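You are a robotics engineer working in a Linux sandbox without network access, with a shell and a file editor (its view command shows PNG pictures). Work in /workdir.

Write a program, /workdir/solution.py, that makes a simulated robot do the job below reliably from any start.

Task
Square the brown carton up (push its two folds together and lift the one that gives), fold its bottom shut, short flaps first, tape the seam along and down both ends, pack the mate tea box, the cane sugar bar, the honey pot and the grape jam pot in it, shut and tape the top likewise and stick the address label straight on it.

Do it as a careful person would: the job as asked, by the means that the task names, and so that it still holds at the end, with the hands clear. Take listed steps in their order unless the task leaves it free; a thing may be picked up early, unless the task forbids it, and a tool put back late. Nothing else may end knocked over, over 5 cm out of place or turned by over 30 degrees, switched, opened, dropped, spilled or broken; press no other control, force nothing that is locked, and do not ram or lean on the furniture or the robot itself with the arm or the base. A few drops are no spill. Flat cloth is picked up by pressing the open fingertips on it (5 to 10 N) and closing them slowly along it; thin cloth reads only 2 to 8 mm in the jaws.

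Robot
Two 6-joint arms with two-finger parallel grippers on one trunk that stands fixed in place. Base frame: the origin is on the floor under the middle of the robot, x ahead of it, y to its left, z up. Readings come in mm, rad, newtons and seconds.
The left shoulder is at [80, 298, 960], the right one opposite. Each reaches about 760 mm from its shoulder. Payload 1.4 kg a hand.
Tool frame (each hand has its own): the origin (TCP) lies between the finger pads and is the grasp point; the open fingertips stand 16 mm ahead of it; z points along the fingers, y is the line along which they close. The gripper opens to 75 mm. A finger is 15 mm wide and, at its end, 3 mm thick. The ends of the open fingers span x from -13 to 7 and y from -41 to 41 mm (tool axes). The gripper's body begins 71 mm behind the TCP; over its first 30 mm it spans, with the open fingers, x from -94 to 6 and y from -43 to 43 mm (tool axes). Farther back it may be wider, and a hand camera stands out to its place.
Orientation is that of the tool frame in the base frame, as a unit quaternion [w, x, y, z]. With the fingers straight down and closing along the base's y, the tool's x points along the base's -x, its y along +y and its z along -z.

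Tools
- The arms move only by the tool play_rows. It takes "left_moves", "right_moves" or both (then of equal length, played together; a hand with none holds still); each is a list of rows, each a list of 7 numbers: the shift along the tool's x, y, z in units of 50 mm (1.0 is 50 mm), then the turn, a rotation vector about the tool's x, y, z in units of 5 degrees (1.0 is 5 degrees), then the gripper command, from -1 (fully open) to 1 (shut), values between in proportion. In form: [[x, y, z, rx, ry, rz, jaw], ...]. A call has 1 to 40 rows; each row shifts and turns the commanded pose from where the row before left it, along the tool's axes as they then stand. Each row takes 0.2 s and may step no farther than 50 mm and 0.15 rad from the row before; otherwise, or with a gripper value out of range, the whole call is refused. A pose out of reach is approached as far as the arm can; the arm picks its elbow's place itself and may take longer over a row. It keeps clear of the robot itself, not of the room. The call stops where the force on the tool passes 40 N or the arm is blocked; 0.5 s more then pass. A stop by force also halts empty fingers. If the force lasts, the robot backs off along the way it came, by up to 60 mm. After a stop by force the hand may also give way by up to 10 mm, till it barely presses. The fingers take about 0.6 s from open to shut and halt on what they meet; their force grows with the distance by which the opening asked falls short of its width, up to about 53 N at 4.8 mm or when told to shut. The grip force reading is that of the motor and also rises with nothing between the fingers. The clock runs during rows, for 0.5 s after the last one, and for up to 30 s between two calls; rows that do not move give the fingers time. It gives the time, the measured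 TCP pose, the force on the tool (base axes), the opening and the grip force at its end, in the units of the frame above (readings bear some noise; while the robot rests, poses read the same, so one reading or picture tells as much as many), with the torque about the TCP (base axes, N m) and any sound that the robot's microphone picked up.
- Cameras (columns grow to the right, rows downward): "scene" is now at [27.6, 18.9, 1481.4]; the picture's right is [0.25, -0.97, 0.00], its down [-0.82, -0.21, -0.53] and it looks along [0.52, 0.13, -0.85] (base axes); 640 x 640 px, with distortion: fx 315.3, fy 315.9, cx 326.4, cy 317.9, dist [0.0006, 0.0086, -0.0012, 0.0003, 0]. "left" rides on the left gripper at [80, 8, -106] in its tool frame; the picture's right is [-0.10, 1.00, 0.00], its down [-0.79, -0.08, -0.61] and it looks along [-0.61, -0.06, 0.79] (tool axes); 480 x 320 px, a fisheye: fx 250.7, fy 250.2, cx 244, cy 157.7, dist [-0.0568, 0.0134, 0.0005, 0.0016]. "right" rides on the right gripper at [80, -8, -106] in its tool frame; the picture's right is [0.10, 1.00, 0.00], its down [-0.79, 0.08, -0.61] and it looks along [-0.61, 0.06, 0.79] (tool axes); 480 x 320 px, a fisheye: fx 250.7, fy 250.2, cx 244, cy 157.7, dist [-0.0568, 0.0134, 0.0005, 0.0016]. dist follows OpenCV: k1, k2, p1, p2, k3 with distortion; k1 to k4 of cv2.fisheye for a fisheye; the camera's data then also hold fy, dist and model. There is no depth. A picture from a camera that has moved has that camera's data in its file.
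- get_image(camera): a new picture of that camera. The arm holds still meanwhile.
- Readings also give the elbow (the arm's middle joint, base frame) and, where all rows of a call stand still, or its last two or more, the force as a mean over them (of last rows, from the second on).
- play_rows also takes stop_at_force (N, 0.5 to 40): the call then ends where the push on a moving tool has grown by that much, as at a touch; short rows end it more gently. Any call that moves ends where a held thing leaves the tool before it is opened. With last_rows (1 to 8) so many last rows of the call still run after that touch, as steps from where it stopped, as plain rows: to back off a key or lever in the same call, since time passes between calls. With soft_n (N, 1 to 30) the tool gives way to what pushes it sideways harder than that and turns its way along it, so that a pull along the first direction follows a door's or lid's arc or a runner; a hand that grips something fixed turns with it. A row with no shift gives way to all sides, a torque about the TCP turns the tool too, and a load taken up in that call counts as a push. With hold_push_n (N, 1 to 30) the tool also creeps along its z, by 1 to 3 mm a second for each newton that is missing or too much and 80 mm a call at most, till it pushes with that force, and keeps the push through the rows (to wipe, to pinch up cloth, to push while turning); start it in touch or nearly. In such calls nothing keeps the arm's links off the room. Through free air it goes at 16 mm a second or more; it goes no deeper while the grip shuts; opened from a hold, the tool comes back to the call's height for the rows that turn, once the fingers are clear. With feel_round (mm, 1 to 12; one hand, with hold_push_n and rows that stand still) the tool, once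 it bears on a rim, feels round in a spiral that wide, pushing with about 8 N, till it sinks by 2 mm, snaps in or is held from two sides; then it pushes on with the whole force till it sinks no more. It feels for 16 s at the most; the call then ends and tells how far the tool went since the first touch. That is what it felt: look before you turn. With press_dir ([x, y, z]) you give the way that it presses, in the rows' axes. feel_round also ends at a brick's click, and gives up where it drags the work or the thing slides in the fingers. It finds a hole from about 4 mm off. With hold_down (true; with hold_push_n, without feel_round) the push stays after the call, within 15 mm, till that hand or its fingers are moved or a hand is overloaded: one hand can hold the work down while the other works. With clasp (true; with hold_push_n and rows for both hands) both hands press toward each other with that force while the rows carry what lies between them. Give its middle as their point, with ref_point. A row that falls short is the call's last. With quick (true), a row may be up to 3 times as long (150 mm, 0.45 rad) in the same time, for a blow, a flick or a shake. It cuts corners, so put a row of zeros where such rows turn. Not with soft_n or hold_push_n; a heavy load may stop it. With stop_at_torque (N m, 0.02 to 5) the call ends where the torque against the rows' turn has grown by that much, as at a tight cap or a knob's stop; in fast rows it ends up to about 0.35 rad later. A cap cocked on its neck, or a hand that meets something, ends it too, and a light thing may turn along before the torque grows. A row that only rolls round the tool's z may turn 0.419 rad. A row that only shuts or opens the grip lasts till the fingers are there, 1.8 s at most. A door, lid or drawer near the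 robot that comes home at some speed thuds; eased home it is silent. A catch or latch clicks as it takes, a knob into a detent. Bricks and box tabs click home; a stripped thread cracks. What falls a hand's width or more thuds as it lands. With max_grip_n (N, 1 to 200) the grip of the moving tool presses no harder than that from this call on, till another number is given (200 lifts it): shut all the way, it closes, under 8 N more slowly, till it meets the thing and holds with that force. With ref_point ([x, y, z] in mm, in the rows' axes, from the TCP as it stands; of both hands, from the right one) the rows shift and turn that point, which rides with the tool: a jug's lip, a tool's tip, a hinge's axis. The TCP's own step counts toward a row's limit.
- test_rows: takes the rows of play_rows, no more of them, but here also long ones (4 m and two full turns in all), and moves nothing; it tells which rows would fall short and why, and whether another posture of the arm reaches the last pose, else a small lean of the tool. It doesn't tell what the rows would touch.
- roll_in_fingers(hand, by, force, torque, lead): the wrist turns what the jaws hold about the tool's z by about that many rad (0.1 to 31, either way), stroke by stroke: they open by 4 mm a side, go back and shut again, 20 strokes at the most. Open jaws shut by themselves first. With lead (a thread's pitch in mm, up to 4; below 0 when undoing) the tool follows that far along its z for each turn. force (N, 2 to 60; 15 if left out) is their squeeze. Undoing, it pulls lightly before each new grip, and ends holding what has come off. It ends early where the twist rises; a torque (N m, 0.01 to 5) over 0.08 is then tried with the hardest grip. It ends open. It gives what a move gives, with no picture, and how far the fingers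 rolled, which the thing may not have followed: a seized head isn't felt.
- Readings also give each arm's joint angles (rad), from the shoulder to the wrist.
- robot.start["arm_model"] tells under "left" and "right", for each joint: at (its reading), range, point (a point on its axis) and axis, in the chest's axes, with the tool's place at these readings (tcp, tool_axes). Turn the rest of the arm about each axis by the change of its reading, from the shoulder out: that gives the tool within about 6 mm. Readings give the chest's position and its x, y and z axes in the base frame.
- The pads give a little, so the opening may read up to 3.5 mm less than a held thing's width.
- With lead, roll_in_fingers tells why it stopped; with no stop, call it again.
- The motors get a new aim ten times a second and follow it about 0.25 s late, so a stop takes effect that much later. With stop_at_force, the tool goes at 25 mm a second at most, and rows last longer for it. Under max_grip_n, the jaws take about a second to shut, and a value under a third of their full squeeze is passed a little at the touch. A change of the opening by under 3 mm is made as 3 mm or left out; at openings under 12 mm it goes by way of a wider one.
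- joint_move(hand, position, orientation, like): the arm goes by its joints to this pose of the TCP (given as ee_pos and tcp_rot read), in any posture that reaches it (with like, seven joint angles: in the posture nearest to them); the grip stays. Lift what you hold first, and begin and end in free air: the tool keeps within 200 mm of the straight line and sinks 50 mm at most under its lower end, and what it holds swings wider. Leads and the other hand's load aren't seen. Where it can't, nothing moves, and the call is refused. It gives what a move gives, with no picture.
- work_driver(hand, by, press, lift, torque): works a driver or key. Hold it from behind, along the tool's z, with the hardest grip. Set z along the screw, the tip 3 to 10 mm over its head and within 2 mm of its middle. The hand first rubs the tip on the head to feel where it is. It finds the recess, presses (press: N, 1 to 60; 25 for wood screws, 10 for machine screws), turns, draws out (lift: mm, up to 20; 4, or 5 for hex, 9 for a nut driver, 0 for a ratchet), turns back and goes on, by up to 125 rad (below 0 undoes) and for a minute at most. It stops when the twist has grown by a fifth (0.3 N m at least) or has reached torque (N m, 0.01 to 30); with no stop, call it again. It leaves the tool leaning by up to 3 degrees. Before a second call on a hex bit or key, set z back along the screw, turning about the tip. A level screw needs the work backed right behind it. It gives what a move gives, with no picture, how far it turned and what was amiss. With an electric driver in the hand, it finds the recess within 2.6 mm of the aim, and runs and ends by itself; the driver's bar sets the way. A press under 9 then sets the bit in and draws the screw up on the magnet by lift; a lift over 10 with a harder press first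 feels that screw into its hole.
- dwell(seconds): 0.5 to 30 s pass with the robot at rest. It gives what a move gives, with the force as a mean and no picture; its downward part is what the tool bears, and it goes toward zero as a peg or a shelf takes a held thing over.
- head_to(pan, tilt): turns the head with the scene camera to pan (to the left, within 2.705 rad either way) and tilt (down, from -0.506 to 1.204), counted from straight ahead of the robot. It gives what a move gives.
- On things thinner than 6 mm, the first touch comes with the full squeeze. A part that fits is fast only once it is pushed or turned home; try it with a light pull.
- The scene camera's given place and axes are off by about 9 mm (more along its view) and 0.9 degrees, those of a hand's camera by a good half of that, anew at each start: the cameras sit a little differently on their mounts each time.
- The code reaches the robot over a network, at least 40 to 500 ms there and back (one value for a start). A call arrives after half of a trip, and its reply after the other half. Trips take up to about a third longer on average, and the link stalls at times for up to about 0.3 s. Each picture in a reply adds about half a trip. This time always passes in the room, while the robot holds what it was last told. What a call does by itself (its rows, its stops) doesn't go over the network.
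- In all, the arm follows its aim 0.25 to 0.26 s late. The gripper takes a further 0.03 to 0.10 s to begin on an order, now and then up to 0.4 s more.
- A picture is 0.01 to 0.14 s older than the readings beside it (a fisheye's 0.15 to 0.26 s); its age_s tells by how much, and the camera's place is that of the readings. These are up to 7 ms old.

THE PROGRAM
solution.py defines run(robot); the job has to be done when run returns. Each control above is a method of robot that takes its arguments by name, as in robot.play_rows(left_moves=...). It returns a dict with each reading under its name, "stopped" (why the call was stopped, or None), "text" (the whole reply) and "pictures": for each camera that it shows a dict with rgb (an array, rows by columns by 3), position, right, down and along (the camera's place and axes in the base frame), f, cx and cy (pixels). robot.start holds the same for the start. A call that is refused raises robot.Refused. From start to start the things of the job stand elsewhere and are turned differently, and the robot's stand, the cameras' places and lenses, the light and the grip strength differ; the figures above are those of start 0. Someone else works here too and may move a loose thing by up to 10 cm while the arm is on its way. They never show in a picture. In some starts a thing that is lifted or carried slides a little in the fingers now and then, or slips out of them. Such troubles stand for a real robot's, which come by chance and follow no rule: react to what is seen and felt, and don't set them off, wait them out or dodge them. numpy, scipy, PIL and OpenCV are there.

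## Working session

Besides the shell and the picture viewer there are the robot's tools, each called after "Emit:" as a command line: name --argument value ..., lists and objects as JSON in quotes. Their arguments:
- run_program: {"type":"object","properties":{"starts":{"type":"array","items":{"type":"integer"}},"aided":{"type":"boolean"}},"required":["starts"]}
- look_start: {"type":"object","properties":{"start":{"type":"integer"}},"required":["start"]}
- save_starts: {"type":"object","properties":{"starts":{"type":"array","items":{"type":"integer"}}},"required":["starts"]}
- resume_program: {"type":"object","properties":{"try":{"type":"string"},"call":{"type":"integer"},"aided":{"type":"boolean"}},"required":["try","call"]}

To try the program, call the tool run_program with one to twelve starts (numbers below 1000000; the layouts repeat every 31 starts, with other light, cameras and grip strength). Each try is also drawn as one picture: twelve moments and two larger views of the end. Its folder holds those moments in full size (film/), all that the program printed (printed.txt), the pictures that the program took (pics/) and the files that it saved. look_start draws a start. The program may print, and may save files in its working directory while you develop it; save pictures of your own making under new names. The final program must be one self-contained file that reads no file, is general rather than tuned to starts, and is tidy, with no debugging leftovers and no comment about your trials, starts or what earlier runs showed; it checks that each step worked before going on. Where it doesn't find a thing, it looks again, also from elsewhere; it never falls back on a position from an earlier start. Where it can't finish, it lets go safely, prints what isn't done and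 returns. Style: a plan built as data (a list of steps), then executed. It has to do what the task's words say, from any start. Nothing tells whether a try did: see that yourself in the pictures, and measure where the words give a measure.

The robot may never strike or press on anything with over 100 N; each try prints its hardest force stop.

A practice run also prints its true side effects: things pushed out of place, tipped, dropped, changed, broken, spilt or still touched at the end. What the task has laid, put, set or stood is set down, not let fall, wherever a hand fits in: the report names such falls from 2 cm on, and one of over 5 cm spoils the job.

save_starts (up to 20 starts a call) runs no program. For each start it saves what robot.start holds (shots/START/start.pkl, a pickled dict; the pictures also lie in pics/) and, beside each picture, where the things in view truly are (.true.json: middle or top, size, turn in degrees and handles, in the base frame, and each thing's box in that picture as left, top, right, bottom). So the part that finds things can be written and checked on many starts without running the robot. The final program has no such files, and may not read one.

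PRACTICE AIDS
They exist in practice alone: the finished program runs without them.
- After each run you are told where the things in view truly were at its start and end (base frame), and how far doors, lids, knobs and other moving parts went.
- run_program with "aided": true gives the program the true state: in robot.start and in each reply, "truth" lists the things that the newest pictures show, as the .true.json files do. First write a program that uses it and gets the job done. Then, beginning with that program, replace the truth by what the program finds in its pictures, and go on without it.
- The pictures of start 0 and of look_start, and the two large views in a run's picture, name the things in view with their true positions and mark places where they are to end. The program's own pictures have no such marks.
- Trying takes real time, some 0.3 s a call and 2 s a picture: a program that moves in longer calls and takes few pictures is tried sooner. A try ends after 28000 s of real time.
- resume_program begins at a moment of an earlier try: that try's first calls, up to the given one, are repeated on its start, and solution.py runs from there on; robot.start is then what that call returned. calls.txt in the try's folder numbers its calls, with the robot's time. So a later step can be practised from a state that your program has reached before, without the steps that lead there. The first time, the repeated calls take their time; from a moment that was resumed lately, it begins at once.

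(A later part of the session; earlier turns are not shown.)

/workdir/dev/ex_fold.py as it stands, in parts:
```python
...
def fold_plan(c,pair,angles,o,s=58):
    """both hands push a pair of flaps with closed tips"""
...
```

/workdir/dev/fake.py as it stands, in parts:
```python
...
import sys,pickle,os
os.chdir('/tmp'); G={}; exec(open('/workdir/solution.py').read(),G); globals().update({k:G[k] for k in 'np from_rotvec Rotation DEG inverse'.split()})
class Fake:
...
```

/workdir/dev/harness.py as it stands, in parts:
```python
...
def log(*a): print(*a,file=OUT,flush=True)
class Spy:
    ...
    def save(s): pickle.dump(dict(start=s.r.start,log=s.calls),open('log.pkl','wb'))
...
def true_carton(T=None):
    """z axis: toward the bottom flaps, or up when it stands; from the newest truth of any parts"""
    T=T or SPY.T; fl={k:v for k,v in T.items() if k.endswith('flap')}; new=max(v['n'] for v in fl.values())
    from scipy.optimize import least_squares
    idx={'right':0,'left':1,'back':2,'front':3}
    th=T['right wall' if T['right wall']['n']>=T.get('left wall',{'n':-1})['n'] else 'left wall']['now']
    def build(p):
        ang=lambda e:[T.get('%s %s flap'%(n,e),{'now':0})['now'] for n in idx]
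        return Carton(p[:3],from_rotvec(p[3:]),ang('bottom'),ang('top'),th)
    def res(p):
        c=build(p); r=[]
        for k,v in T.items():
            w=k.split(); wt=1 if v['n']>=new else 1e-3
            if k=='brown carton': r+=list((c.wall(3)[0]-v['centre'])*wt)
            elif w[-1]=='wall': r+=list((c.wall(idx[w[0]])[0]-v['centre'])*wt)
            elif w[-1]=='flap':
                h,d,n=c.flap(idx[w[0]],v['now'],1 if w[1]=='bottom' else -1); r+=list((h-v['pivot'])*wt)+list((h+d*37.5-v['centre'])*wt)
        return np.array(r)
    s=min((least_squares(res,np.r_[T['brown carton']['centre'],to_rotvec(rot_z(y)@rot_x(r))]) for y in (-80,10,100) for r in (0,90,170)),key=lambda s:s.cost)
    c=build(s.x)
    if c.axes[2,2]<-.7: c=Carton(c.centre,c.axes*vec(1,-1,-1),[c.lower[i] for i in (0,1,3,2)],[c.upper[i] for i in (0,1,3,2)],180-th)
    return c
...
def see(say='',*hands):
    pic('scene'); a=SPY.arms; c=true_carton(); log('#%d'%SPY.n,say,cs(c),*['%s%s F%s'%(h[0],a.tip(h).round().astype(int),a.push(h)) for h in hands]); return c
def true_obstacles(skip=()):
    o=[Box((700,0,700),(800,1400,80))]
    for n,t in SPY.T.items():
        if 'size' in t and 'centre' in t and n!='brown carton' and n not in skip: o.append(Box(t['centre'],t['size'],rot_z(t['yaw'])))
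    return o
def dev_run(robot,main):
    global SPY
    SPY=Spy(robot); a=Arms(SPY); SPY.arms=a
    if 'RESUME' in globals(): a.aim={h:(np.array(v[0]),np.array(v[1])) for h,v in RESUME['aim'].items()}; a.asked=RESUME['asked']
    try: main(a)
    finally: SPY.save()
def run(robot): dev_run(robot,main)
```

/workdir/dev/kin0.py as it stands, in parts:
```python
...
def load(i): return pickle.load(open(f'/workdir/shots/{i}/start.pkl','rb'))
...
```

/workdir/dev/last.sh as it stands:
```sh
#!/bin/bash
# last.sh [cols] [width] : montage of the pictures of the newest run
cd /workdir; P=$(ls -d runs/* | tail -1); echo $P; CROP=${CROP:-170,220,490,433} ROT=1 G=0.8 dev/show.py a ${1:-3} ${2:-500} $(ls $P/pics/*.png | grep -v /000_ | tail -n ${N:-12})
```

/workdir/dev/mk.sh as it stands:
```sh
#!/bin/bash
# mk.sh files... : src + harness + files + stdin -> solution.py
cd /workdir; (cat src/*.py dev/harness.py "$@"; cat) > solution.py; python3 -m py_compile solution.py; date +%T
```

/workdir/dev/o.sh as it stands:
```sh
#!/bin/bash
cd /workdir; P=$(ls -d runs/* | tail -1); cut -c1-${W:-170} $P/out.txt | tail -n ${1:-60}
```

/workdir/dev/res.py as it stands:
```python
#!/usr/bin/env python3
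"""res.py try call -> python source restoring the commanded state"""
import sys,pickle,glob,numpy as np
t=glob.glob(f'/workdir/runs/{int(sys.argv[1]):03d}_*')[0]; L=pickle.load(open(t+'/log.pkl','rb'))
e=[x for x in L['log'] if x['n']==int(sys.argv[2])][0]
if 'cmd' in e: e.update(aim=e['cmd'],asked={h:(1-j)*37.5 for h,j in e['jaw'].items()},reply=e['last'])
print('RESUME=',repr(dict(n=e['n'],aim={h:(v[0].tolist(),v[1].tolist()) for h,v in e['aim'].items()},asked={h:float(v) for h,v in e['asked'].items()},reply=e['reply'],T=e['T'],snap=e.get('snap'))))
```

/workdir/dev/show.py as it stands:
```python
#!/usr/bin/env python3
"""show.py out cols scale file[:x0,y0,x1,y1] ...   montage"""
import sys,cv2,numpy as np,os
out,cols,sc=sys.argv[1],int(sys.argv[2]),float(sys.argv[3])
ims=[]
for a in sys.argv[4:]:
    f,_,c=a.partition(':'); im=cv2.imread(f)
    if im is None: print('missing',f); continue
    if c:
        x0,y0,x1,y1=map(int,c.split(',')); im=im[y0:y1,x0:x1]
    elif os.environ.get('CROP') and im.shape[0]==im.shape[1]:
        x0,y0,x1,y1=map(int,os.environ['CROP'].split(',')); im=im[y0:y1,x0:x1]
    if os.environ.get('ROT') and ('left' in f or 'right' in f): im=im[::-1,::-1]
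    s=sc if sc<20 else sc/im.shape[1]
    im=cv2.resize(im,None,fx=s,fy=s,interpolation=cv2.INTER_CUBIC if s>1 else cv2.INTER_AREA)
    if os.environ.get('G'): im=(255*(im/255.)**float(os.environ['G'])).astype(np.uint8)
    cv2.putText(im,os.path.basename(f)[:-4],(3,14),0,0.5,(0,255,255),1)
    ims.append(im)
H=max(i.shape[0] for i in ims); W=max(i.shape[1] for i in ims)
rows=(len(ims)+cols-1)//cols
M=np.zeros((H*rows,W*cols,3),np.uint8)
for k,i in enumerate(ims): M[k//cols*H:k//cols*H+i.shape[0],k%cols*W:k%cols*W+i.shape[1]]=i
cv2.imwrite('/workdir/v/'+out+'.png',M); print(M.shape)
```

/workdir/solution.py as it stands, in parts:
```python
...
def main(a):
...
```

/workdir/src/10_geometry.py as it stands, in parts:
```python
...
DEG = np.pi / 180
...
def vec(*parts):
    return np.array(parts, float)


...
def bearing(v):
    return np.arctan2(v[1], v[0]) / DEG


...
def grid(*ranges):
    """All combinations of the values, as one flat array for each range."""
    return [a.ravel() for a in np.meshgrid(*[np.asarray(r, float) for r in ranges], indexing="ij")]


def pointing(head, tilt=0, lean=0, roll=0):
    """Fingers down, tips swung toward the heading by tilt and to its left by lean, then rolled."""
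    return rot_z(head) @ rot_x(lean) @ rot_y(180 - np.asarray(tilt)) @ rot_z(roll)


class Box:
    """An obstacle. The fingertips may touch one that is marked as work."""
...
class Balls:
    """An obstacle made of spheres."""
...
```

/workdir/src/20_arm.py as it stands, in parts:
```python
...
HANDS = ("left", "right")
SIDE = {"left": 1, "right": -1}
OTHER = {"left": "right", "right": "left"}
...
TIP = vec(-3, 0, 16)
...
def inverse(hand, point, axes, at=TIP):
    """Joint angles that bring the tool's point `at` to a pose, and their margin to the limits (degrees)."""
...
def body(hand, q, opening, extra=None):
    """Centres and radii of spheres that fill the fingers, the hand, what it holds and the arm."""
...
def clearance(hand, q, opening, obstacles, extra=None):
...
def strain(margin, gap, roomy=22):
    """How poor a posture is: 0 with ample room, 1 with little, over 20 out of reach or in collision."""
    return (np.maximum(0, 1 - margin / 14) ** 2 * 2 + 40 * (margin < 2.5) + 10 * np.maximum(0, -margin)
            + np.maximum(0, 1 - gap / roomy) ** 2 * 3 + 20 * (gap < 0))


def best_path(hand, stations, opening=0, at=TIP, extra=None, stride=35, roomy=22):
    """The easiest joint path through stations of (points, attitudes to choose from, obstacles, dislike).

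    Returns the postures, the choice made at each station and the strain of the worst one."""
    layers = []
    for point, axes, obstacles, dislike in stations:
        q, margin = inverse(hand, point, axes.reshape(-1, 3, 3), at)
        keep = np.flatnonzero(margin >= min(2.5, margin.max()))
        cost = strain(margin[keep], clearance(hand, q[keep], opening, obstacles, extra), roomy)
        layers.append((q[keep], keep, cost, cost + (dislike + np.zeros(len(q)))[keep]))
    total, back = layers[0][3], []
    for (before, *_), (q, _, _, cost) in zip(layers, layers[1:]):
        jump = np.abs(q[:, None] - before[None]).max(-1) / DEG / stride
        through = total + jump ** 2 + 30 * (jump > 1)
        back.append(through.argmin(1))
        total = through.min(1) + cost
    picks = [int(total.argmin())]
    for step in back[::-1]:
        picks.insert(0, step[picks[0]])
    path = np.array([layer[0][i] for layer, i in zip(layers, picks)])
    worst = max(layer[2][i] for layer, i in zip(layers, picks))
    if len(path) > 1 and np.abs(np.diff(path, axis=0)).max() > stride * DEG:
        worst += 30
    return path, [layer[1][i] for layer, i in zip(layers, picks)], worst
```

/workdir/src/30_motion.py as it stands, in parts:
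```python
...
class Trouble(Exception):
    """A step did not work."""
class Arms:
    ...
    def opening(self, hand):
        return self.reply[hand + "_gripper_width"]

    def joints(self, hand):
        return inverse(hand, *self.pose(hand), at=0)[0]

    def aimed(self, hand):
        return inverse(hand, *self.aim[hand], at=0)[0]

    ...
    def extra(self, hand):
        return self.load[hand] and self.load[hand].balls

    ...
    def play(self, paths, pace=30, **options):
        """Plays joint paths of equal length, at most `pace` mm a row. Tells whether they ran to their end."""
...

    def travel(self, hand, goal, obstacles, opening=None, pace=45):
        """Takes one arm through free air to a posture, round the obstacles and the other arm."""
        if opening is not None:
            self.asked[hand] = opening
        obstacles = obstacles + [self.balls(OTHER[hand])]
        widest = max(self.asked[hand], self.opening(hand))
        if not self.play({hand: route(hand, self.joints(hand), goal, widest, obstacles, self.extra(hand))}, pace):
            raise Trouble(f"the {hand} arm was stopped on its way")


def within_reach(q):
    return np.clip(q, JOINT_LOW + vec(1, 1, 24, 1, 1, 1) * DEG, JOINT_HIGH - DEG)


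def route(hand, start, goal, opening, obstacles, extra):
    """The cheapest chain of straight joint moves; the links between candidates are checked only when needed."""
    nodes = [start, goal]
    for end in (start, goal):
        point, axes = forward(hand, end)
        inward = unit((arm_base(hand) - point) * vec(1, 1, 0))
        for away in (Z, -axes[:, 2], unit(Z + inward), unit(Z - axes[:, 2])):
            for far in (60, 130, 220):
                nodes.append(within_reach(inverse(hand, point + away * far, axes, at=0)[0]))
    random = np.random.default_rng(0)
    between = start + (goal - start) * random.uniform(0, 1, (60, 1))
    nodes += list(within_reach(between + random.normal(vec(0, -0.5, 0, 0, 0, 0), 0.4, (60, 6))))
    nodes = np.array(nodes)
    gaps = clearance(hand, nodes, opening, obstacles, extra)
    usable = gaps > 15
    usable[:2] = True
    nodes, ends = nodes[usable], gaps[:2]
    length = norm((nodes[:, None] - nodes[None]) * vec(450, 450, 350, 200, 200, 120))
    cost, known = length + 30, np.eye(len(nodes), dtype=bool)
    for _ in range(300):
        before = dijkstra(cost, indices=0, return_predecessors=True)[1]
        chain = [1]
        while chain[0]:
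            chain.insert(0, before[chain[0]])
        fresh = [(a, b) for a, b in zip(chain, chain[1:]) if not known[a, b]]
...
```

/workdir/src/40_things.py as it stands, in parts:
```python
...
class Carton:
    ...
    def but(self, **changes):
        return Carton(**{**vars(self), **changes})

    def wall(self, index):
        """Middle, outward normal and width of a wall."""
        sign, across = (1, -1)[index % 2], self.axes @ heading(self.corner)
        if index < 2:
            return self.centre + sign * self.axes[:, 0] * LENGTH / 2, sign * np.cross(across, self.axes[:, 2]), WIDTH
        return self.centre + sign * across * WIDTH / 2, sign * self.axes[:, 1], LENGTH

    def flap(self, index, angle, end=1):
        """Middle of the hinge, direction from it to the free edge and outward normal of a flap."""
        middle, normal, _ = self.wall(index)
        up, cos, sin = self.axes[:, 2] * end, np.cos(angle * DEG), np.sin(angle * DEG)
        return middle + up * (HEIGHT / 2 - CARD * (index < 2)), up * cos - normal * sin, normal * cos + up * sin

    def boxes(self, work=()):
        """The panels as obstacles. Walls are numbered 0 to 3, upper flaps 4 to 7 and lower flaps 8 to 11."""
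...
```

```bash
cd /workdir; sed -i "s/v\['n'\]/v.get('n',0)/g; s/T\['right wall'\]\['n'\]>=T.get('left wall',{'n':-1})\['n'\]/T['right wall'].get('n',0)>=T.get('left wall',{}).get('n',-1)/" dev/harness.py solution.py
python3 - <<'EOF'
for f in ('/workdir/dev/harness.py','/workdir/solution.py'):
    s=open(f).read()
    s=s.replace("    try: main(a)\n    finally: SPY.save()","    try: main(a)\n    except Exception:\n        import traceback; log(traceback.format_exc()[-900:]); print('CRASH')\n    finally: SPY.save()")
    open(f,'w').write(s)
EOF
cat dev/fake.py; python3 dev/fake.py 5 | cut -c1-260 | head -12
```

```text
#!/usr/bin/env python3
"""kinematic dry run of solution.py"""
import sys,pickle,os
os.chdir('/tmp'); G={}; exec(open('/workdir/solution.py').read(),G); globals().update({k:G[k] for k in 'np from_rotvec Rotation DEG inverse'.split()})
class Fake:
    def __init__(s):
        s.start=pickle.load(open('/workdir/shots/%s/start.pkl'%(sys.argv[1] if len(sys.argv)>1 else 5),'rb')); s.r=dict(s.start)
        q=lambda w:Rotation.from_quat([*w[1:],w[0]]).as_matrix()
        s.P={h:(np.array(s.r[h+'_ee_pos']),q(s.r[h+'_tcp_rot'])) for h in('left','right')}
        if 'RESUME' in G: s.P={h:(np.array(v[0]),np.array(v[1])) for h,v in G['RESUME']['aim'].items()}; s.r.update(G['RESUME']['reply'])
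        s.r['stopped']=None; s.r['truth']=[]
    def play_rows(s,**kw):
        for h in s.P:
            for r in kw.get(h+'_moves',[]):
                assert np.linalg.norm(r[:3])<=1 and np.linalg.norm(r[3:6])*5*DEG<=.15,r
                p,R=s.P[h]; s.P[h]=(p+R@np.array(r[:3])*50,R@from_rotvec(np.array(r[3:6])*5*DEG)); s.r[h+'_gripper_width']=(1-r[6])*37.5
            p,R=s.P[h]; s.r[h+'_ee_pos']=p; x=Rotation.from_matrix(R).as_quat(); s.r[h+'_tcp_rot']=[x[3],*x[:3]]
        return dict(s.r)
    def get_image(s,camera): return dict(pictures={camera:None},stopped=None)
    def __getattr__(s,n): return lambda **k: dict(s.r)
try: G['run'](Fake())
finally: print(''.join(l for l in open('/tmp/out.txt') if not l.startswith('#'))[-2500:])
carry 0.225 left
left strain 1.2 [[30, 0, 0], [30, 0, 0], [30, 0, 0], [30, 0, 0], [30, 0, 0], [30, 0, 0], [30, 0, 0], [30, 0, 0], [30, 0, 0], [30, 0, 0], [30, 0, 0]]
right strain 3477.6 [[0, -30, 0], [0, -30, 270], [0, -30, 270], [0, -30, 270], [0, -30, 30], [0, -30, 30], [0, -30, 240], [0, -30, 240], [0, -30, 210], [0, -30, 210], [0, -30, 240]]
```

Emit:
resume_program --try "027_start5" --call 92 --aided true

```text
start 5: the program ran to its end; ended at 266 s after 51 calls; force stops 0; side effects: farm carton left bottom is still touched; farm carton back bottom is still touched; farm carton right bottom is still touched; farm carton front bottom is still touched; picture: runs/029_start5/film.png
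truly, at the start (base frame, mm): brown carton middle [423.0, -1.0, 742.0], turned -76.0 degrees; mate tea box middle [645.0, 262.0, 761.0], turned -159.0 degrees; brown carton inside top [380.0, -11.0, 818.0], turned -76.0 degrees; cane sugar bar middle [397.0, 318.0, 758.0], turned 39.0 degrees; honey pot middle [362.0, -393.0, 763.0], turned 47.0 degrees; grape jam pot middle [581.0, -316.0, 763.0], turned 133.0 degrees; address label middle [689.0, 104.0, 815.0], turned -81.0 degrees; red tape gun middle [504.0, -516.0, 769.0], turned 2.0 degrees; brown carton right bottom flap middle [385.0, -201.0, 744.0], turned to -0.0 degrees (shut 90.0, open 0.0); brown carton back bottom flap middle [373.0, -167.0, 751.0], turned to 0.0 degrees (shut 90.0, open 0.0); brown carton right wall middle [468.0, -180.0, 744.0], turned to 2.0 degrees (shut 90.0, open 0.0)
truly, at the end (base frame, mm): brown carton middle [368.0, -72.0, 872.0], turned -4.0 degrees; mate tea box middle [645.0, 262.0, 761.0], turned -159.0 degrees; brown carton inside top [373.0, 7.0, 913.0], turned -4.0 degrees; cane sugar bar middle [397.0, 318.0, 758.0], turned 39.0 degrees; honey pot middle [362.0, -393.0, 763.0], turned 47.0 degrees; grape jam pot middle [581.0, -316.0, 763.0], turned 133.0 degrees; address label middle [689.0, 104.0, 815.0], turned -81.0 degrees; brown carton right bottom flap middle [545.0, -42.0, 958.0], turned to 5.9 degrees (shut 90.0, open 0.0); brown carton left bottom flap middle [327.0, -29.0, 954.0], turned to 5.3 degrees (shut 90.0, open 0.0); brown carton back bottom flap middle [505.0, -1.0, 959.0], turned to -4.0 degrees (shut 90.0, open 0.0); brown carton front bottom flap middle [367.0, -70.0, 961.0], turned to -4.1 degrees (shut 90.0, open 0.0); brown carton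 right wall middle [548.0, -50.0, 874.0], turned to 27.9 degrees (shut 90.0, open 0.0); brown carton left wall middle [327.0, -30.0, 869.0], turned to 27.9 degrees (shut 90.0, open 0.0); brown carton back wall middle [506.0, -8.0, 871.0], turned to 152.1 degrees (shut 90.0, open 0.0); brown carton left top flap middle [328.0, -34.0, 784.0], turned to 0.0 degrees (shut 90.0, open 0.0); brown carton right top flap middle [549.0, -54.0, 789.0], turned to -0.0 degrees (shut 90.0, open 0.0)
truly, parts that move: brown carton right bottom flap turns from 90 (shut) to 0 (open) degrees: -0 at the start, -0 to 12.8 on the way, 5.9 at the end; brown carton back bottom flap turns from 90 (shut) to 0 (open) degrees: 0 at the start, -8.9 to 0 on the way, -4 at the end; brown carton right wall turns from 90 (shut) to 0 (open) degrees: 2 at the start, 2 to 73.7 on the way, 27.9 at the end; brown carton front bottom flap turns from 90 (shut) to 0 (open) degrees: 1.4 at the start, -7 to 1.4 on the way, -4.1 at the end; brown carton left wall turns from 90 (shut) to 0 (open) degrees: 73.2 at the start, 19.7 to 73.7 on the way, 27.9 at the end; brown carton left bottom flap turns from 90 (shut) to 0 (open) degrees: 0.4 at the start, 0.4 to 11.7 on the way, 5.3 at the end; brown carton back wall turns from 90 (shut) to 0 (open) degrees: 106.8 at the start, 106.3 to 160.3 on the way, 152.1 at the end; brown carton left top flap turns from 90 (shut) to 0 (open) degrees: 0 at the start, 0 to 0 on the way, 0 at the end
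```

```bash
cd /workdir; W=250 dev/o.sh; N=22 dev/last.sh 6 240
```

```text
#93 start C[464 -19 866] yaw 11 up [ 0  0 57] corner 73 U[0 0 0 1] L[0 0 1 1]
carry 0.225 left
#101 carried C[445 -32 866] yaw -49 up [ 0  0 57] corner 74 U[ 0  0 -2  1] L[0 0 1 1]
left strain 1.2 [[30, 0, 0], [30, 0, 0], [30, 0, 0], [30, 0, 0], [30, 0, 0], [30, 0, 0], [30, 0, 0], [30, 0, 0], [30, 0, 0], [30, 0, 0], [30, 0, 0]]
right strain 2.1 [[15, -15, 0], [15, -15, 0], [15, -15, 0], [15, -15, 0], [30, -15, 0], [30, -15, 0], [30, -15, 0], [30, -15, 0], [30, -15, 0], [30, -15, 0], [30, -15, 0]]
#106 fold 0 C[444 -28 866] yaw -48 up [ 0  0 57] corner 74 U[ 2  1 -2  1] L[0 0 1 1] l[367  58 970] F[ 0.1  0.  -0.1] r[ 525 -123  971] F[ 0.1  0.4 -0.1]
#108 fold 15 C[444 -28 866] yaw -48 up [ 0  0 57] corner 74 U[ 8  8 -2  0] L[0 0 1 1] l[372  49 970] F[ 0.8 -1.1 -1.2] r[ 522 -116  971] F[-0.3  1.3 -0.2]
#110 fold 30 C[429 -40 867] yaw -34 up [ 0  0 57] corner 66 U[11 11 -2 -2] L[0 0 1 1] l[376  38 965] F[ 1.  -1.6 -1.3] r[ 522 -105  970] F[-1.2  1.7 -0.6]
#112 fold 45 C[420 -47 867] yaw -26 up [ 0  0 57] corner 57 U[11 12 -4 -4] L[0 0 1 1] l[378  28 960] F[ 1.9 -2.4 -2.9] r[520 -93 969] F[-1.3  2.6 -2.7]
#114 fold 60 C[420 -49 867] yaw -20 up [ 0  0 57] corner 49 U[12 11 -6 -6] L[0 0 1 1] l[382  18 955] F[ 2.5 -3.1 -5. ] r[525 -84 968] F[-1.5  3.  -5. ]
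#116 fold 75 C[426 -47 866] yaw -15 up [ 0  0 57] corner 38 U[13 10 -9 -6] L[0 0 1 1] l[386   7 948] F[ 3.  -3.3 -6.7] r[529 -74 961] F[-1.9  2.8 -5.6]
#118 fold 90 C[434 -43 867] yaw -9 up [ 0  0 57] corner 28 U[11  8 -9 -6] L[0 0 1 1] l[389   0 934] F[ 3.  -2.6 -6.4] r[526 -71 945] F[-1.7  2.7 -5.6]
#120 back 75 C[438 -36 866] yaw -3 up [ 0  0 57] corner 27 U[ 6  6 -5 -4] L[0 0 1 1] l[386   3 935] F[ 1.4 -0.3 -1.5] r[508 -76 937] F[-1.   1.6 -1.8]
#122 back 60 C[439 -38 869] yaw -5 up [-1  2 57] corner 29 U[ 6  6 -4 -4] L[0 0 1 1] l[382  10 937] F[0.7 0.7 2.3] r[505 -77 945] F[-0.8  0.7  0.2]
#124 back 45 C[439 -33 867] yaw -2 up [ 0  0 57] corner 35 U[ 2  2 -1 -1] L[0 0 1 1] l[383  17 953] F[0.2 0.9 1.5] r[506 -84 957] F[-0.4  0.4  0.1]
#126 back 30 C[435 -29 867] yaw -3 up [ 0  0 57] corner 43 U[ 2  2 -1 -1] L[0 0 1 1] l[380  28 963] F[0.1 0.5 1.1] r[511 -95 961] F[-0.4 -0.1  1.2]
#129 fold 105 C[449 -34 867] yaw 3 up [ 0  0 57] corner 22 U[ 6  7 -5 -6] L[ 0  0  1 -2] l[394  -7 919] F[ 2.4 -1.1 -5.5] r[525 -59 936] F[-1.2  1.3 -6.1]
#131 fold 120 C[450 -35 867] yaw 3 up [ 0  0 57] corner 20 U[ 7  8 -6 -7] L[ 0  0  1 -3] l[396 -12 913] F[ 2.4 -0.5 -6.3] r[526 -57 933] F[ 0.3  1.5 -8.6]
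#133 fold 135 C[450 -35 867] yaw 3 up [ 0  0 57] corner 20 U[ 7  7 -7 -7] L[ 0  0  1 -3] l[399 -13 912] F[ 2.5 -0.7 -8.3] r[528 -56 933] F[  1.6   1.6 -11.1]
#135 back 120 C[450 -35 867] yaw 3 up [ 0  0 57] corner 20 U[ 7  8 -6 -7] L[ 0  0  1 -3] l[396 -11 912] F[ 1.6  0.1 -5.8] r[526 -55 933] F[-0.2  0.8 -9. ]
#137 back 105 C[448 -37 867] yaw 1 up [ 0  0 57] corner 21 U[ 7  8 -6 -6] L[ 0  0  1 -1] l[392  -8 913] F[ 1.3  0.4 -2.9] r[523 -61 933] F[-1.8  1.1 -5.9]
#139 back 90 C[441 -35 867] yaw -0 up [ 0  0 57] corner 23 U[ 7  7 -6 -6] L[ 0  0  1 -1] l[382   1 917] F[ 1.9 -0.  -1. ] r[512 -66 934] F[-1.2  1.2 -3.7]
#141 back 75 C[438 -35 867] yaw -2 up [ 0  0 57] corner 24 U[ 7  6 -5 -5] L[ 0  0  1 -1] l[379   4 923] F[1.5 0.7 1.9] r[506 -69 937] F[-1.2  0.4 -1.1]
#143 back 60 C[437 -40 871] yaw -5 up [-1  3 57] corner 28 U[ 6  5 -4 -4] L[ 0  0  1 -1] l[381  10 936] F[0.9 1.1 2.5] r[504 -75 946] F[-0.8  0.2  0.3]
runs/029_start5
(640, 1440, 3)
```

```bash
cd /workdir; cat >> dev/ex_fold.py <<'EOF'
def true_up(a,c,o,corner=90):
    left=2+int(c.wall(2)[1][1]<0); ks={'left':left,'right':left^1}; Q={}; goal=c.but(corner=corner)
    for h in HANDS:
        best=None
        for t in range(-60,61,15):
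          for r in (0,180):
           for s in (-60,0,60):
            R=c.axes@pointing(0,t,0,r); P=lambda cc:cc.flap(ks[h],0)[0]+Z*50+cc.axes[:,0]*s
            mid=Box(c.centre-c.wall(ks[h])[1]*300,(1500,600,1500),c.axes,True)
            q,_,w=best_path(h,[(p,R,o+[mid],0) for p in (P(c)+Z*55,P(c),P(goal),P(goal)+Z*55)],36); w+=abs(t)/200+abs(s)/300
            if best is None or w<best[0]: best=w,q,t,r,s
        Q[h]=best[1]; log('true_up',h,best[0],best[2:])
    for h in HANDS: a.travel(h,Q[h][0],o+c.boxes(),36)
    a.play({h:Q[h][1] for h in HANDS},pace=15); a.asked={h:0 for h in HANDS}; a.play({h:[Q[h][1]]*5 for h in HANDS}); see('pinched',*HANDS)
    a.play({h:Q[h][2] for h in HANDS},pace=8); see('set',*HANDS); a.asked={h:36 for h in HANDS}; a.play({h:[Q[h][2]]*3+[Q[h][3]] for h in HANDS},pace=15)
EOF
dev/res.py 29 101 > dev/_r.py; dev/mk.sh dev/_r.py dev/ex_fold.py <<'EOF'
def main(a):
    o=true_obstacles(); c=see('start')
    true_up(a,c,o,92); c=see('trued')
    A=[(0,25),(0,0)]+[(x,0) for x in range(15,136,15)]
    P=fold_plan(c,0,A,o)
    for h in HANDS: a.travel(h,P[h][0],o+c.boxes(),0)
    for k in range(1,8): a.play({h:P[h][k] for h in HANDS},pace=10); c=see('fold %d'%A[k][0],*HANDS)
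    if min(c.upper[:2])<50: return
    for k in (6,5,4,3): a.play({h:P[h][k] for h in HANDS},pace=10); see('back %d'%A[k][0],*HANDS)
    a.play({h:P[h][4:8] for h in HANDS},pace=10)
    for k in range(8,11): a.play({h:P[h][k] for h in HANDS},pace=10); see('fold %d'%A[k][0],*HANDS)
    for k in (9,8,7,6,5): a.play({h:P[h][k] for h in HANDS},pace=10); see('back %d'%A[k][0],*HANDS)
EOF
python3 dev/fake.py 5 | cut -c1-200 | head -12
```

```text
05:47:23
true_up left 103.09791017993528 (30, 0, -60)
true_up right 71.1376404129498 (45, 180, 60)
left strain 1.2 [[30, 0, 0], [30, 0, 0], [30, 0, 0], [30, 0, 0], [30, 0, 0], [30, 0, 0], [30, 0, 0], [30, 0, 0], [30, 0, 0], [30, 0, 0], [30, 0, 0]]
right strain 2.1 [[15, -15, 0], [15, -15, 0], [15, -15, 0], [15, -15, 0], [30, -15, 0], [30, -15, 0], [30, -15, 0], [30, -15, 0], [30, -15, 0], [30, -15, 0], [30, -15, 0]]
```

Emit:
resume_program --try "029_start5" --call 101 --aided true

```text
start 5: the program ran to its end; ended at 277 s after 29 calls; force stops 0; side effects: farm carton front bottom is still touched; picture: runs/030_start5/film.png
truly, at the start (base frame, mm): brown carton middle [423.0, -1.0, 742.0], turned -76.0 degrees; mate tea box middle [645.0, 262.0, 761.0], turned -159.0 degrees; brown carton inside top [380.0, -11.0, 818.0], turned -76.0 degrees; cane sugar bar middle [397.0, 318.0, 758.0], turned 39.0 degrees; honey pot middle [362.0, -393.0, 763.0], turned 47.0 degrees; grape jam pot middle [581.0, -316.0, 763.0], turned 133.0 degrees; address label middle [689.0, 104.0, 815.0], turned -81.0 degrees; red tape gun middle [504.0, -516.0, 769.0], turned 2.0 degrees; brown carton right bottom flap middle [385.0, -201.0, 744.0], turned to -0.0 degrees (shut 90.0, open 0.0); brown carton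 back bottom flap middle [373.0, -167.0, 751.0], turned to 0.0 degrees (shut 90.0, open 0.0); brown carton right wall middle [468.0, -180.0, 744.0], turned to 2.0 degrees (shut 90.0, open 0.0)
truly, at the end (base frame, mm): brown carton middle [542.0, -83.0, 871.0], turned -49.0 degrees; mate tea box middle [645.0, 262.0, 761.0], turned -159.0 degrees; brown carton inside top [601.0, -32.0, 913.0], turned -49.0 degrees; cane sugar bar middle [397.0, 318.0, 758.0], turned 39.0 degrees; honey pot middle [362.0, -393.0, 763.0], turned 47.0 degrees; grape jam pot middle [581.0, -316.0, 763.0], turned 133.0 degrees; address label middle [689.0, 104.0, 815.0], turned -81.0 degrees; brown carton front bottom flap middle [544.0, -81.0, 959.0], turned to 1.1 degrees (shut 90.0, open 0.0); brown carton left bottom flap middle [533.0, 50.0, 953.0], turned to 0.0 degrees (shut 90.0, open 0.0); brown carton left wall middle [531.0, 48.0, 869.0], turned to 85.8 degrees (shut 90.0, open 0.0); brown carton front top flap middle [539.0, -85.0, 782.0], turned to -1.4 degrees (shut 90.0, open 0.0); brown carton left top flap middle [529.0, 47.0, 784.0], turned to 0.0 degrees (shut 90.0, open 0.0); brown carton right bottom flap middle [678.0, -120.0, 953.0], turned to -0.3 degrees (shut 90.0, open 0.0); brown carton right wall middle [676.0, -122.0, 869.0], turned to 85.8 degrees (shut 90.0, open 0.0); brown carton back bottom flap middle [668.0, 11.0, 955.0], turned to -1.0 degrees (shut 90.0, open 0.0); brown carton back wall middle [665.0, 9.0, 866.0], turned to 94.2 degrees (shut 90.0, open 0.0)
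truly, parts that move: brown carton right bottom flap turns from 90 (shut) to 0 (open) degrees: -0 at the start, -0.3 to -0 on the way, -0.3 at the end; brown carton back bottom flap turns from 90 (shut) to 0 (open) degrees: 0 at the start, -2 to 0 on the way, -1 at the end; brown carton right wall turns from 90 (shut) to 0 (open) degrees: 2 at the start, 2 to 108.1 on the way, 85.8 at the end; brown carton front bottom flap turns from 90 (shut) to 0 (open) degrees: 1.4 at the start, -1.2 to 8.7 on the way, 1.1 at the end; brown carton left wall turns from 90 (shut) to 0 (open) degrees: 73.2 at the start, 72.8 to 108.1 on the way, 85.8 at the end; brown carton left bottom flap turns from 90 (shut) to 0 (open) degrees: 0.4 at the start, 0 to 0.4 on the way, 0 at the end; brown carton back wall turns from 90 (shut) to 0 (open) degrees: 106.8 at the start, 71.9 to 107.2 on the way, 94.2 at the end; brown carton left top flap turns from 90 (shut) to 0 (open) degrees: 0 at the start, 0 to 0 on the way, 0 at the end
```

```bash
cd /workdir; W=190 dev/o.sh; N=22 dev/last.sh 6 240
```

```text
#102 start C[445 -32 866] yaw -49 up [ 0  0 57] corner 74 U[ 0  0 -2  1] L[0 0 1 1]
true_up left 103.09791017993528 (30, 0, -60)
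true_up right 71.1376404129498 (45, 180, 60)
#107 pinched C[444 -33 866] yaw -47 up [ 0  0 57] corner 73 U[ 0  0 -2  6] L[0 0 0 2] l[475  45 964] F[-0.2  0.1  1. ] r[ 420 -105 1002] F[ 3.  -2.2 -4.8]
#109 set C[444 -28 866] yaw -47 up [ 0  0 57] corner 87 U[ 0  0 -1  6] L[0 0 0 2] l[464  66 964] F[-0.7 -0.2  1.4] r[ 432 -115 1000] F[ 5.1 -5.  -5.8]
#111 trued C[444 -36 866] yaw -45 up [ 0  0 57] corner 86 U[ 0  0 -1 -1] L[0 0 1 2]
left strain 1.2 [[30, 0, 0], [30, 0, 0], [30, 0, 0], [30, 0, 0], [30, 0, 0], [30, 0, 0], [30, 0, 0], [30, 0, 0], [30, 0, 0], [30, 0, 0], [30, 0, 0]]
right strain 113.1 [[30, -30, 240], [30, -30, 210], [30, -30, 180], [30, -30, 180], [30, -30, 210], [45, -30, 240], [45, -30, 210], [45, -30, 180], [45, -30, 180], [45, -30, 180], [45, -30, 
#116 fold 0 C[502 -74 872] yaw -45 up [-3 -3 57] corner 87 U[ 0  0 -1  0] L[ 0  0  1 -1] l[374 168 959] F[ -4.3 -23.2   1.4] r[ 492 -155 1056] F[ -29.  -142.1 -157.2]
#118 fold 15 C[499 -83 876] yaw -45 up [-5 -5 57] corner 87 U[ 0  0 -1  0] L[0 0 1 0] l[379 163 955] F[ -4.8 -23.2   2.5] r[ 493 -158 1048] F[ -20.9 -129.9 -131.7]
#120 fold 30 C[500 -82 875] yaw -45 up [-5 -5 57] corner 87 U[ 0  0 -1  0] L[0 0 1 0] l[387 157 948] F[ -5.3 -23.1   3.4] r[ 497 -158 1048] F[ -20.3 -121.9 -128.3]
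#121 STOP stopped in row 10 (left hand): the arm was blocked (arm near the other arm); the commanded pose is now the measured one
#122 fold 45 C[512 -74 866] yaw -45 up [ 0  0 57] corner 87 U[ 0  0 -1  0] L[0 0 1 0] l[393 152 943] F[0. 0. 0.] r[ 504 -160 1055] F[0. 0. 0.]
#126 fold 60 C[595 -49 866] yaw -55 up [ 0  0 57] corner 95 U[ 0  0 -1  1] L[ 0  0  1 -1] l[397  10 946] F[-0.2 -0.3 -0.1] r[490 -76 945] F[ 0.4 -0.9  0.3]
#128 fold 75 C[595 -49 866] yaw -55 up [ 0  0 57] corner 95 U[ 0  0 -1  1] L[ 0  0  1 -1] l[401   3 935] F[ 0.4 -0.6 -1. ] r[487 -74 934] F[-0.4  0.  -0.2]
#130 fold 90 C[604 -37 869] yaw -49 up [ 1  1 57] corner 86 U[ 0  0 -1  1] L[ 0  0  1 -1] l[403   0 922] F[ 0.6 -0.9 -1.6] r[484 -71 918] F[-0.3 -0.1 -0.2]
runs/030_start5
(320, 1440, 3)
```

```bash
cd /workdir; python3 - <<'EOF'
s=open('src/20_arm.py').read()
a=s.index('def best_path')
s=s[:a]+'''class Path:
    """The easiest joint path through stations of (points, attitudes to choose from, obstacles, dislike).

    A rigid path makes the same choice at every station. Its strain is that of its worst posture."""

    def __init__(self, hand, stations, opening=0, at=TIP, extra=None, stride=35, roomy=22, rigid=False):
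        self.hand, self.opening, self.extra = hand, opening, extra
        solved = [inverse(hand, point, axes.reshape(-1, 3, 3), at) for point, axes, _, _ in stations]
        least = np.min([margin for _, margin in solved], axis=0) if rigid else None
        layers = []
        for (q, margin), (_, _, obstacles, dislike) in zip(solved, stations):
            reach = least if rigid else margin
            keep = np.flatnonzero(reach >= min(2.5, reach.max()))
            cost = strain(margin[keep], clearance(hand, q[keep], opening, obstacles, extra), roomy)
            layers.append((q[keep], keep, cost, cost + (dislike + np.zeros(len(q)))[keep]))
        total, back = layers[0][3], []
        for (before, *_), (q, _, _, cost) in zip(layers, layers[1:]):
            if rigid:
                back.append(np.arange(len(q)))
                total = total + cost + 30 * (np.abs(q - before).max(-1) > stride * DEG)
            else:
                jump = np.abs(q[:, None] - before[None]).max(-1) / DEG / stride
                through = total + jump ** 2 + 30 * (jump > 1)
                back.append(through.argmin(1))
                total = through.min(1) + cost
        picks = [int(total.argmin())]
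        for step in back[::-1]:
            picks.insert(0, step[picks[0]])
        self.q = np.array([layer[0][i] for layer, i in zip(layers, picks)])
        self.picks = [int(layer[1][i]) for layer, i in zip(layers, picks)]
        self.cost = total.min() / len(layers)
        self.strain = max(layer[2][i] for layer, i in zip(layers, picks))
        self.strain += 30 * (np.abs(np.diff(self.q, axis=0)) > stride * DEG).any()

    def balls(self, index):
        centres, radii = body(self.hand, self.q[index], self.opening, self.extra)
        return Balls(centres, radii + 6)


def pair_paths(stations, **options):
    """Paths for both hands through their stations that also keep the arms apart."""
    def beside(hand, other):
        return Path(hand, [(point, axes, obstacles + [other.balls(i)], dislike) for i, (point, axes, obstacles, dislike)
                           in enumerate(stations[hand])], **options)

    pairs = []
    for first in HANDS:
        second = beside(OTHER[first], Path(first, stations[first], **options))
        pairs.append({first: beside(first, second), OTHER[first]: second})
        pairs[-1][OTHER[first]] = beside(OTHER[first], pairs[-1][first])
    return min(pairs, key=lambda pair: sum(path.strain + path.cost for path in pair.values()))


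'''
open('src/20_arm.py','w').write(s)
s=open('src/30_motion.py').read()
a=s.index('    def travel'); b=s.index('def within_reach')
s=s[:a]+'''    def travel(self, hand, goal, obstacles, opening=None, pace=45):
        """Takes one arm through free air to a posture, round the obstacles and the other arm."""
        if opening is not None:
            self.asked[hand] = opening
        obstacles = obstacles + [self.balls(OTHER[hand])]
        widest = max(self.asked[hand], self.opening(hand))
        if not self.play({hand: route(hand, self.joints(hand), goal, widest, obstacles, self.extra(hand))}, pace):
            raise Trouble(f"the {hand} arm was stopped on its way")

    def park(self, hand, obstacles):
        if np.abs(self.aimed(hand) - parked(hand)).max() > 0.1:
            self.travel(hand, parked(hand), obstacles)

    def begin(self, paths, obstacles):
        """Brings the hands to the first postures of their paths; an idle arm makes way."""
        def room(path):
            return clearance(path.hand, path.q[0], path.opening, [self.balls(OTHER[path.hand])], path.extra)

        if max(path.strain for path in paths) > 20:
            raise Trouble("the arms can't get there")
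        paths = sorted(paths, key=room, reverse=True)
        if len(paths) == 1 or room(paths[0]) < 30:
            self.park(OTHER[paths[0].hand], obstacles)
        for path in paths:
            self.travel(path.hand, path.q[0], obstacles, None if self.load[path.hand] else path.opening)

    def follow(self, paths, part, pace=15, opening=None):
        for path in paths if opening is not None else ():
            self.asked[path.hand] = opening
        if not self.play({path.hand: path.q[part] for path in paths}, pace):
            raise Trouble("an arm was stopped by something in its way")


def parked(hand):
    return inverse(hand, vec(260, 440 * SIDE[hand], 1030), pointing(35 * SIDE[hand], 15))[0]


'''+s[b:]
open('src/30_motion.py','w').write(s)
EOF
cat > dev/ex_fold.py <<'EOF'
def pinch_stations(poses,k,o,end=1):
    """poses: (carton, back-off)"""
    t,r,s=grid(range(-60,61,15),(0,180),(-70,-35,0,35,70)); st=[]
    for c,b in poses:
        hinge,d,n=c.flap(k,(c.upper if end>0 else c.lower)[k],end); e=np.cross(n,d); F=np.column_stack([e,n,d])
        st.append((hinge+d*(50+b)+e*s[:,None],F@pointing(0,t,0,r),o+c.boxes(),abs(t)/200+abs(s)/300))
    return st
def sides(c,pair):
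    left=2*pair+int(c.wall(2*pair)[1][1]<0); return {'left':left,'right':left^1}
def true_up(a,c,o,corner=90):
    g=c.but(corner=corner); ks=sides(c,1)
    P=list(pair_paths({h:pinch_stations([(c,55),(c,0),(g,0),(g,55)],ks[h],o) for h in HANDS},opening=40,rigid=True,roomy=14).values()); log('true_up',[(p.hand,p.strain,p.picks[0]) for p in P])
    a.begin(P,o+c.boxes()); a.follow(P,[1]); a.follow(P,[1]*5,opening=0); a.follow(P,[2],8); a.follow(P,[2,2,2,3],opening=40)
def fold_plan(c,pair,angles,o,s=58):
    """both hands push a pair of flaps with closed tips"""
    S={}; ks=sides(c,pair); tl,ln,ro=grid(range(0,76,15),(-30,-15,0,15,30),range(0,360,30))
    for h in HANDS:
        k=ks[h]; A=pointing(bearing(-c.wall(k)[1]),tl,ln,ro); S[h]=[]
        for ang,gap in angles:
            up=list(c.upper); up[k]=up[k^1]=ang; cc=c.but(upper=up); hinge,d,n=cc.flap(k,ang)
            S[h].append((hinge+d*s+n*(5+gap),A,o+cc.boxes(work=[4+k]),(ln/30)**2*.1))
    P=list(pair_paths(S,roomy=10).values())
    for p in P: log(p.hand,'strain %.1f'%p.strain,np.c_[tl,ln,ro][p.picks[::3]].astype(int).tolist())
    return P
EOF
dev/res.py 29 101 > dev/_r.py; dev/mk.sh dev/_r.py dev/ex_fold.py <<'EOF'
def main(a):
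    o=true_obstacles(); c=see('start')
    true_up(a,c,o,94); c=see('trued')
    A=[(0,25),(0,0)]+[(x,0) for x in range(15,136,15)]
    P=fold_plan(c,0,A,o); a.begin(P,o+c.boxes())
    for k in range(1,8): a.follow(P,[k],10); c=see('fold %d'%A[k][0],*HANDS)
    if min(c.upper[:2])<50: return
    for k in (6,5,4,3): a.follow(P,[k],10); see('back %d'%A[k][0],*HANDS)
    a.follow(P,[4,5,6,7],10)
    for k in range(8,11): a.follow(P,[k],10); see('fold %d'%A[k][0],*HANDS)
    for k in (9,8,7,6,5): a.follow(P,[k],10); see('back %d'%A[k][0],*HANDS)
EOF
time python3 dev/fake.py 5 | cut -c1-200 | head -12
```

```text
05:51:15
CRASH
true_up [('left', np.float64(0.36815355227467794), 72), ('right', np.float64(43.619382921964224), 10)]
Traceback (most recent call last):
  File "<string>", line 563, in dev_run
  File "<string>", line 595, in main
  File "<string>", line 581, in true_up
  File "<string>", line 394, in begin
Trouble: the arms can't get there


real	0m2.199s
user	0m1.973s
sys	0m0.232s
```

```bash
cd /workdir; python3 - <<'EOF'
s=open('dev/ex_fold.py').read()
s=s.replace("    S={}; ks=sides(c,pair);","    e=np.clip(90-c.corner,-15,15)*(pair==0); c=c.but(corner=90)\n    S={}; ks=sides(c,pair);")
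s=s.replace("hinge+d*s+n*(5+gap)","hinge+d*s+n*(5+gap)+c.axes[:,1]*e*(1,-1)[k%2]*max(0,1-ang/90)")
open('dev/ex_fold.py','w').write(s)
EOF
dev/mk.sh dev/_r.py dev/ex_fold.py <<'EOF'
def main(a):
    o=true_obstacles(); c=see('start')
    A=[(0,30),(0,0)]+[(x,0) for x in range(15,136,15)]
    P=fold_plan(c,0,A,o); a.begin(P,o+c.boxes())
    for k in range(1,8): a.follow(P,[k],10); c=see('fold %d'%A[k][0],*HANDS)
    if min(c.upper[:2])<50: return
    for k in (6,5,4,3): a.follow(P,[k],10); see('back %d'%A[k][0],*HANDS)
    a.follow(P,[4,5,6,7],10)
    for k in range(8,11): a.follow(P,[k],10); see('fold %d'%A[k][0],*HANDS)
    for k in (9,8,7,6,5): a.follow(P,[k],10); see('back %d'%A[k][0],*HANDS)
EOF
time python3 dev/fake.py 5 | cut -c1-200 | head -12
```

```text
05:52:05
right strain 0.3 [[0, -15, 0], [0, -15, 0], [0, -15, 0], [15, -15, 30]]
left strain 0.0 [[45, 0, 30], [45, 0, 30], [45, 0, 30], [30, -15, 30]]

real	0m8.153s
user	0m7.971s
sys	0m0.308s
```

Emit:
resume_program --try "029_start5" --call 101 --aided true

```text
start 5: the program ran to its end; ended at 235 s after 17 calls; force stops 0; side effects: farm carton back bottom is still touched; farm carton left bottom is still touched; farm carton right bottom is still touched; picture: runs/031_start5/film.png
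truly, at the start (base frame, mm): brown carton middle [423.0, -1.0, 742.0], turned -76.0 degrees; mate tea box middle [645.0, 262.0, 761.0], turned -159.0 degrees; brown carton inside top [380.0, -11.0, 818.0], turned -76.0 degrees; cane sugar bar middle [397.0, 318.0, 758.0], turned 39.0 degrees; honey pot middle [362.0, -393.0, 763.0], turned 47.0 degrees; grape jam pot middle [581.0, -316.0, 763.0], turned 133.0 degrees; address label middle [689.0, 104.0, 815.0], turned -81.0 degrees; red tape gun middle [504.0, -516.0, 769.0], turned 2.0 degrees; brown carton right bottom flap middle [385.0, -201.0, 744.0], turned to -0.0 degrees (shut 90.0, open 0.0); brown carton back bottom flap middle [373.0, -167.0, 751.0], turned to 0.0 degrees (shut 90.0, open 0.0); brown carton right wall middle [468.0, -180.0, 744.0], turned to 2.0 degrees (shut 90.0, open 0.0)
truly, at the end (base frame, mm): brown carton middle [344.0, -73.0, 866.0], turned -23.0 degrees; mate tea box middle [645.0, 262.0, 761.0], turned -159.0 degrees; brown carton inside top [374.0, -2.0, 911.0], turned -23.0 degrees; cane sugar bar middle [397.0, 318.0, 758.0], turned 39.0 degrees; honey pot middle [362.0, -393.0, 763.0], turned 47.0 degrees; grape jam pot middle [581.0, -316.0, 763.0], turned 133.0 degrees; address label middle [689.0, 104.0, 815.0], turned -81.0 degrees; brown carton right bottom flap middle [517.0, -88.0, 949.0], turned to 18.7 degrees (shut 90.0, open 0.0); brown carton left bottom flap middle [318.0, -16.0, 951.0], turned to 8.0 degrees (shut 90.0, open 0.0); brown carton back bottom flap middle [496.0, -28.0, 954.0], turned to -14.6 degrees (shut 90.0, open 0.0); brown carton front bottom flap middle [343.0, -76.0, 955.0], turned to -5.1 degrees (shut 90.0, open 0.0); brown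 carton left wall middle [317.0, -10.0, 866.0], turned to 35.4 degrees (shut 90.0, open 0.0); brown carton right wall middle [520.0, -100.0, 866.0], turned to 35.4 degrees (shut 90.0, open 0.0); brown carton back wall middle [492.0, -37.0, 866.0], turned to 144.6 degrees (shut 90.0, open 0.0); brown carton left top flap middle [317.0, -11.0, 781.0], turned to 0.0 degrees (shut 90.0, open 0.0); brown carton front top flap middle [344.0, -74.0, 778.0], turned to -1.0 degrees (shut 90.0, open 0.0)
truly, parts that move: brown carton right bottom flap turns from 90 (shut) to 0 (open) degrees: -0 at the start, -0 to 18.7 on the way, 18.7 at the end; brown carton back bottom flap turns from 90 (shut) to 0 (open) degrees: 0 at the start, -14.6 to 0 on the way, -14.6 at the end; brown carton right wall turns from 90 (shut) to 0 (open) degrees: 2 at the start, 2 to 73.8 on the way, 35.4 at the end; brown carton front bottom flap turns from 90 (shut) to 0 (open) degrees: 1.4 at the start, -5.1 to 1.4 on the way, -5.1 at the end; brown carton left bottom flap turns from 90 (shut) to 0 (open) degrees: 0.4 at the start, 0.4 to 8.7 on the way, 8 at the end; brown carton back wall turns from 90 (shut) to 0 (open) degrees: 106.3 at the start, 106.2 to 144.6 on the way, 144.6 at the end; brown carton left wall turns from 90 (shut) to 0 (open) degrees: 73.7 at the start, 35.4 to 73.8 on the way, 35.4 at the end; brown carton back top flap turns from 90 (shut) to 0 (open) degrees: 0.8 at the start, 0.8 to 0.8 on the way, 0.8 at the end
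```

```bash
cd /workdir; W=190 dev/o.sh; N=22 dev/last.sh 6 240
```

```text
#102 start C[445 -32 866] yaw -49 up [ 0  0 57] corner 74 U[ 0  0 -2  1] L[0 0 1 1]
right strain 0.3 [[0, -15, 0], [0, -15, 0], [0, -15, 0], [15, -15, 30]]
left strain 0.0 [[45, 0, 30], [45, 0, 30], [45, 0, 30], [30, -15, 30]]
#106 fold 0 C[426 -31 866] yaw -41 up [ 0  0 57] corner 74 U[ 2  2 -2  1] L[0 0 1 1] l[354  50 967] F[ 0.1 -0.2  0.4] r[ 538 -113  969] F[-0.6  0.2  0.8]
#108 fold 15 C[409 -52 866] yaw -28 up [ 0  0 57] corner 67 U[ 6  3 -1  1] L[0 0 1 1] l[364  41 964] F[ 0.6 -0.6  0.4] r[ 530 -106  971] F[-1.   0.8  0.7]
#110 fold 30 C[406 -55 866] yaw -25 up [ 0  0 57] corner 60 U[ 9  4 -2  0] L[0 0 1 1] l[373  33 962] F[ 2.5 -2.  -1.9] r[ 526 -100  973] F[-1.9  1.3 -0.1]
#112 fold 45 C[406 -52 867] yaw -26 up [ 0  0 57] corner 52 U[11  7 -5 -3] L[0 0 1 1] l[381  24 959] F[ 4.5 -3.4 -4.3] r[526 -96 973] F[-3.4  2.1 -1.1]
#114 fold 60 C[409 -54 867] yaw -26 up [ 0  0 57] corner 46 U[14  8 -8 -4] L[0 0 1 1] l[387  17 952] F[ 6.4 -4.4 -6.6] r[529 -95 972] F[-4.6  3.  -2.3]
#116 fold 75 C[411 -56 867] yaw -25 up [ 0  0 57] corner 43 U[ 16   9 -10  -5] L[ 0  0  1 -1] l[391  11 950] F[ 10.1  -7.1 -11.2] r[532 -94 971] F[-5.   3.8 -4. ]
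#118 fold 90 C[419 -55 867] yaw -23 up [ 0  0 57] corner 35 U[ 19   8 -15  -5] L[ 0  0  1 -1] l[400   3 947] F[ 11.5  -7.9 -13.3] r[534 -87 964] F[-3.8  4.3 -8.7]
runs/031_start5
(320, 1440, 3)
```

```bash
cd /workdir; N=8 CROP=200,220,470,440 dev/last.sh 4 380
```

```text
runs/031_start5
(620, 1520, 3)
```

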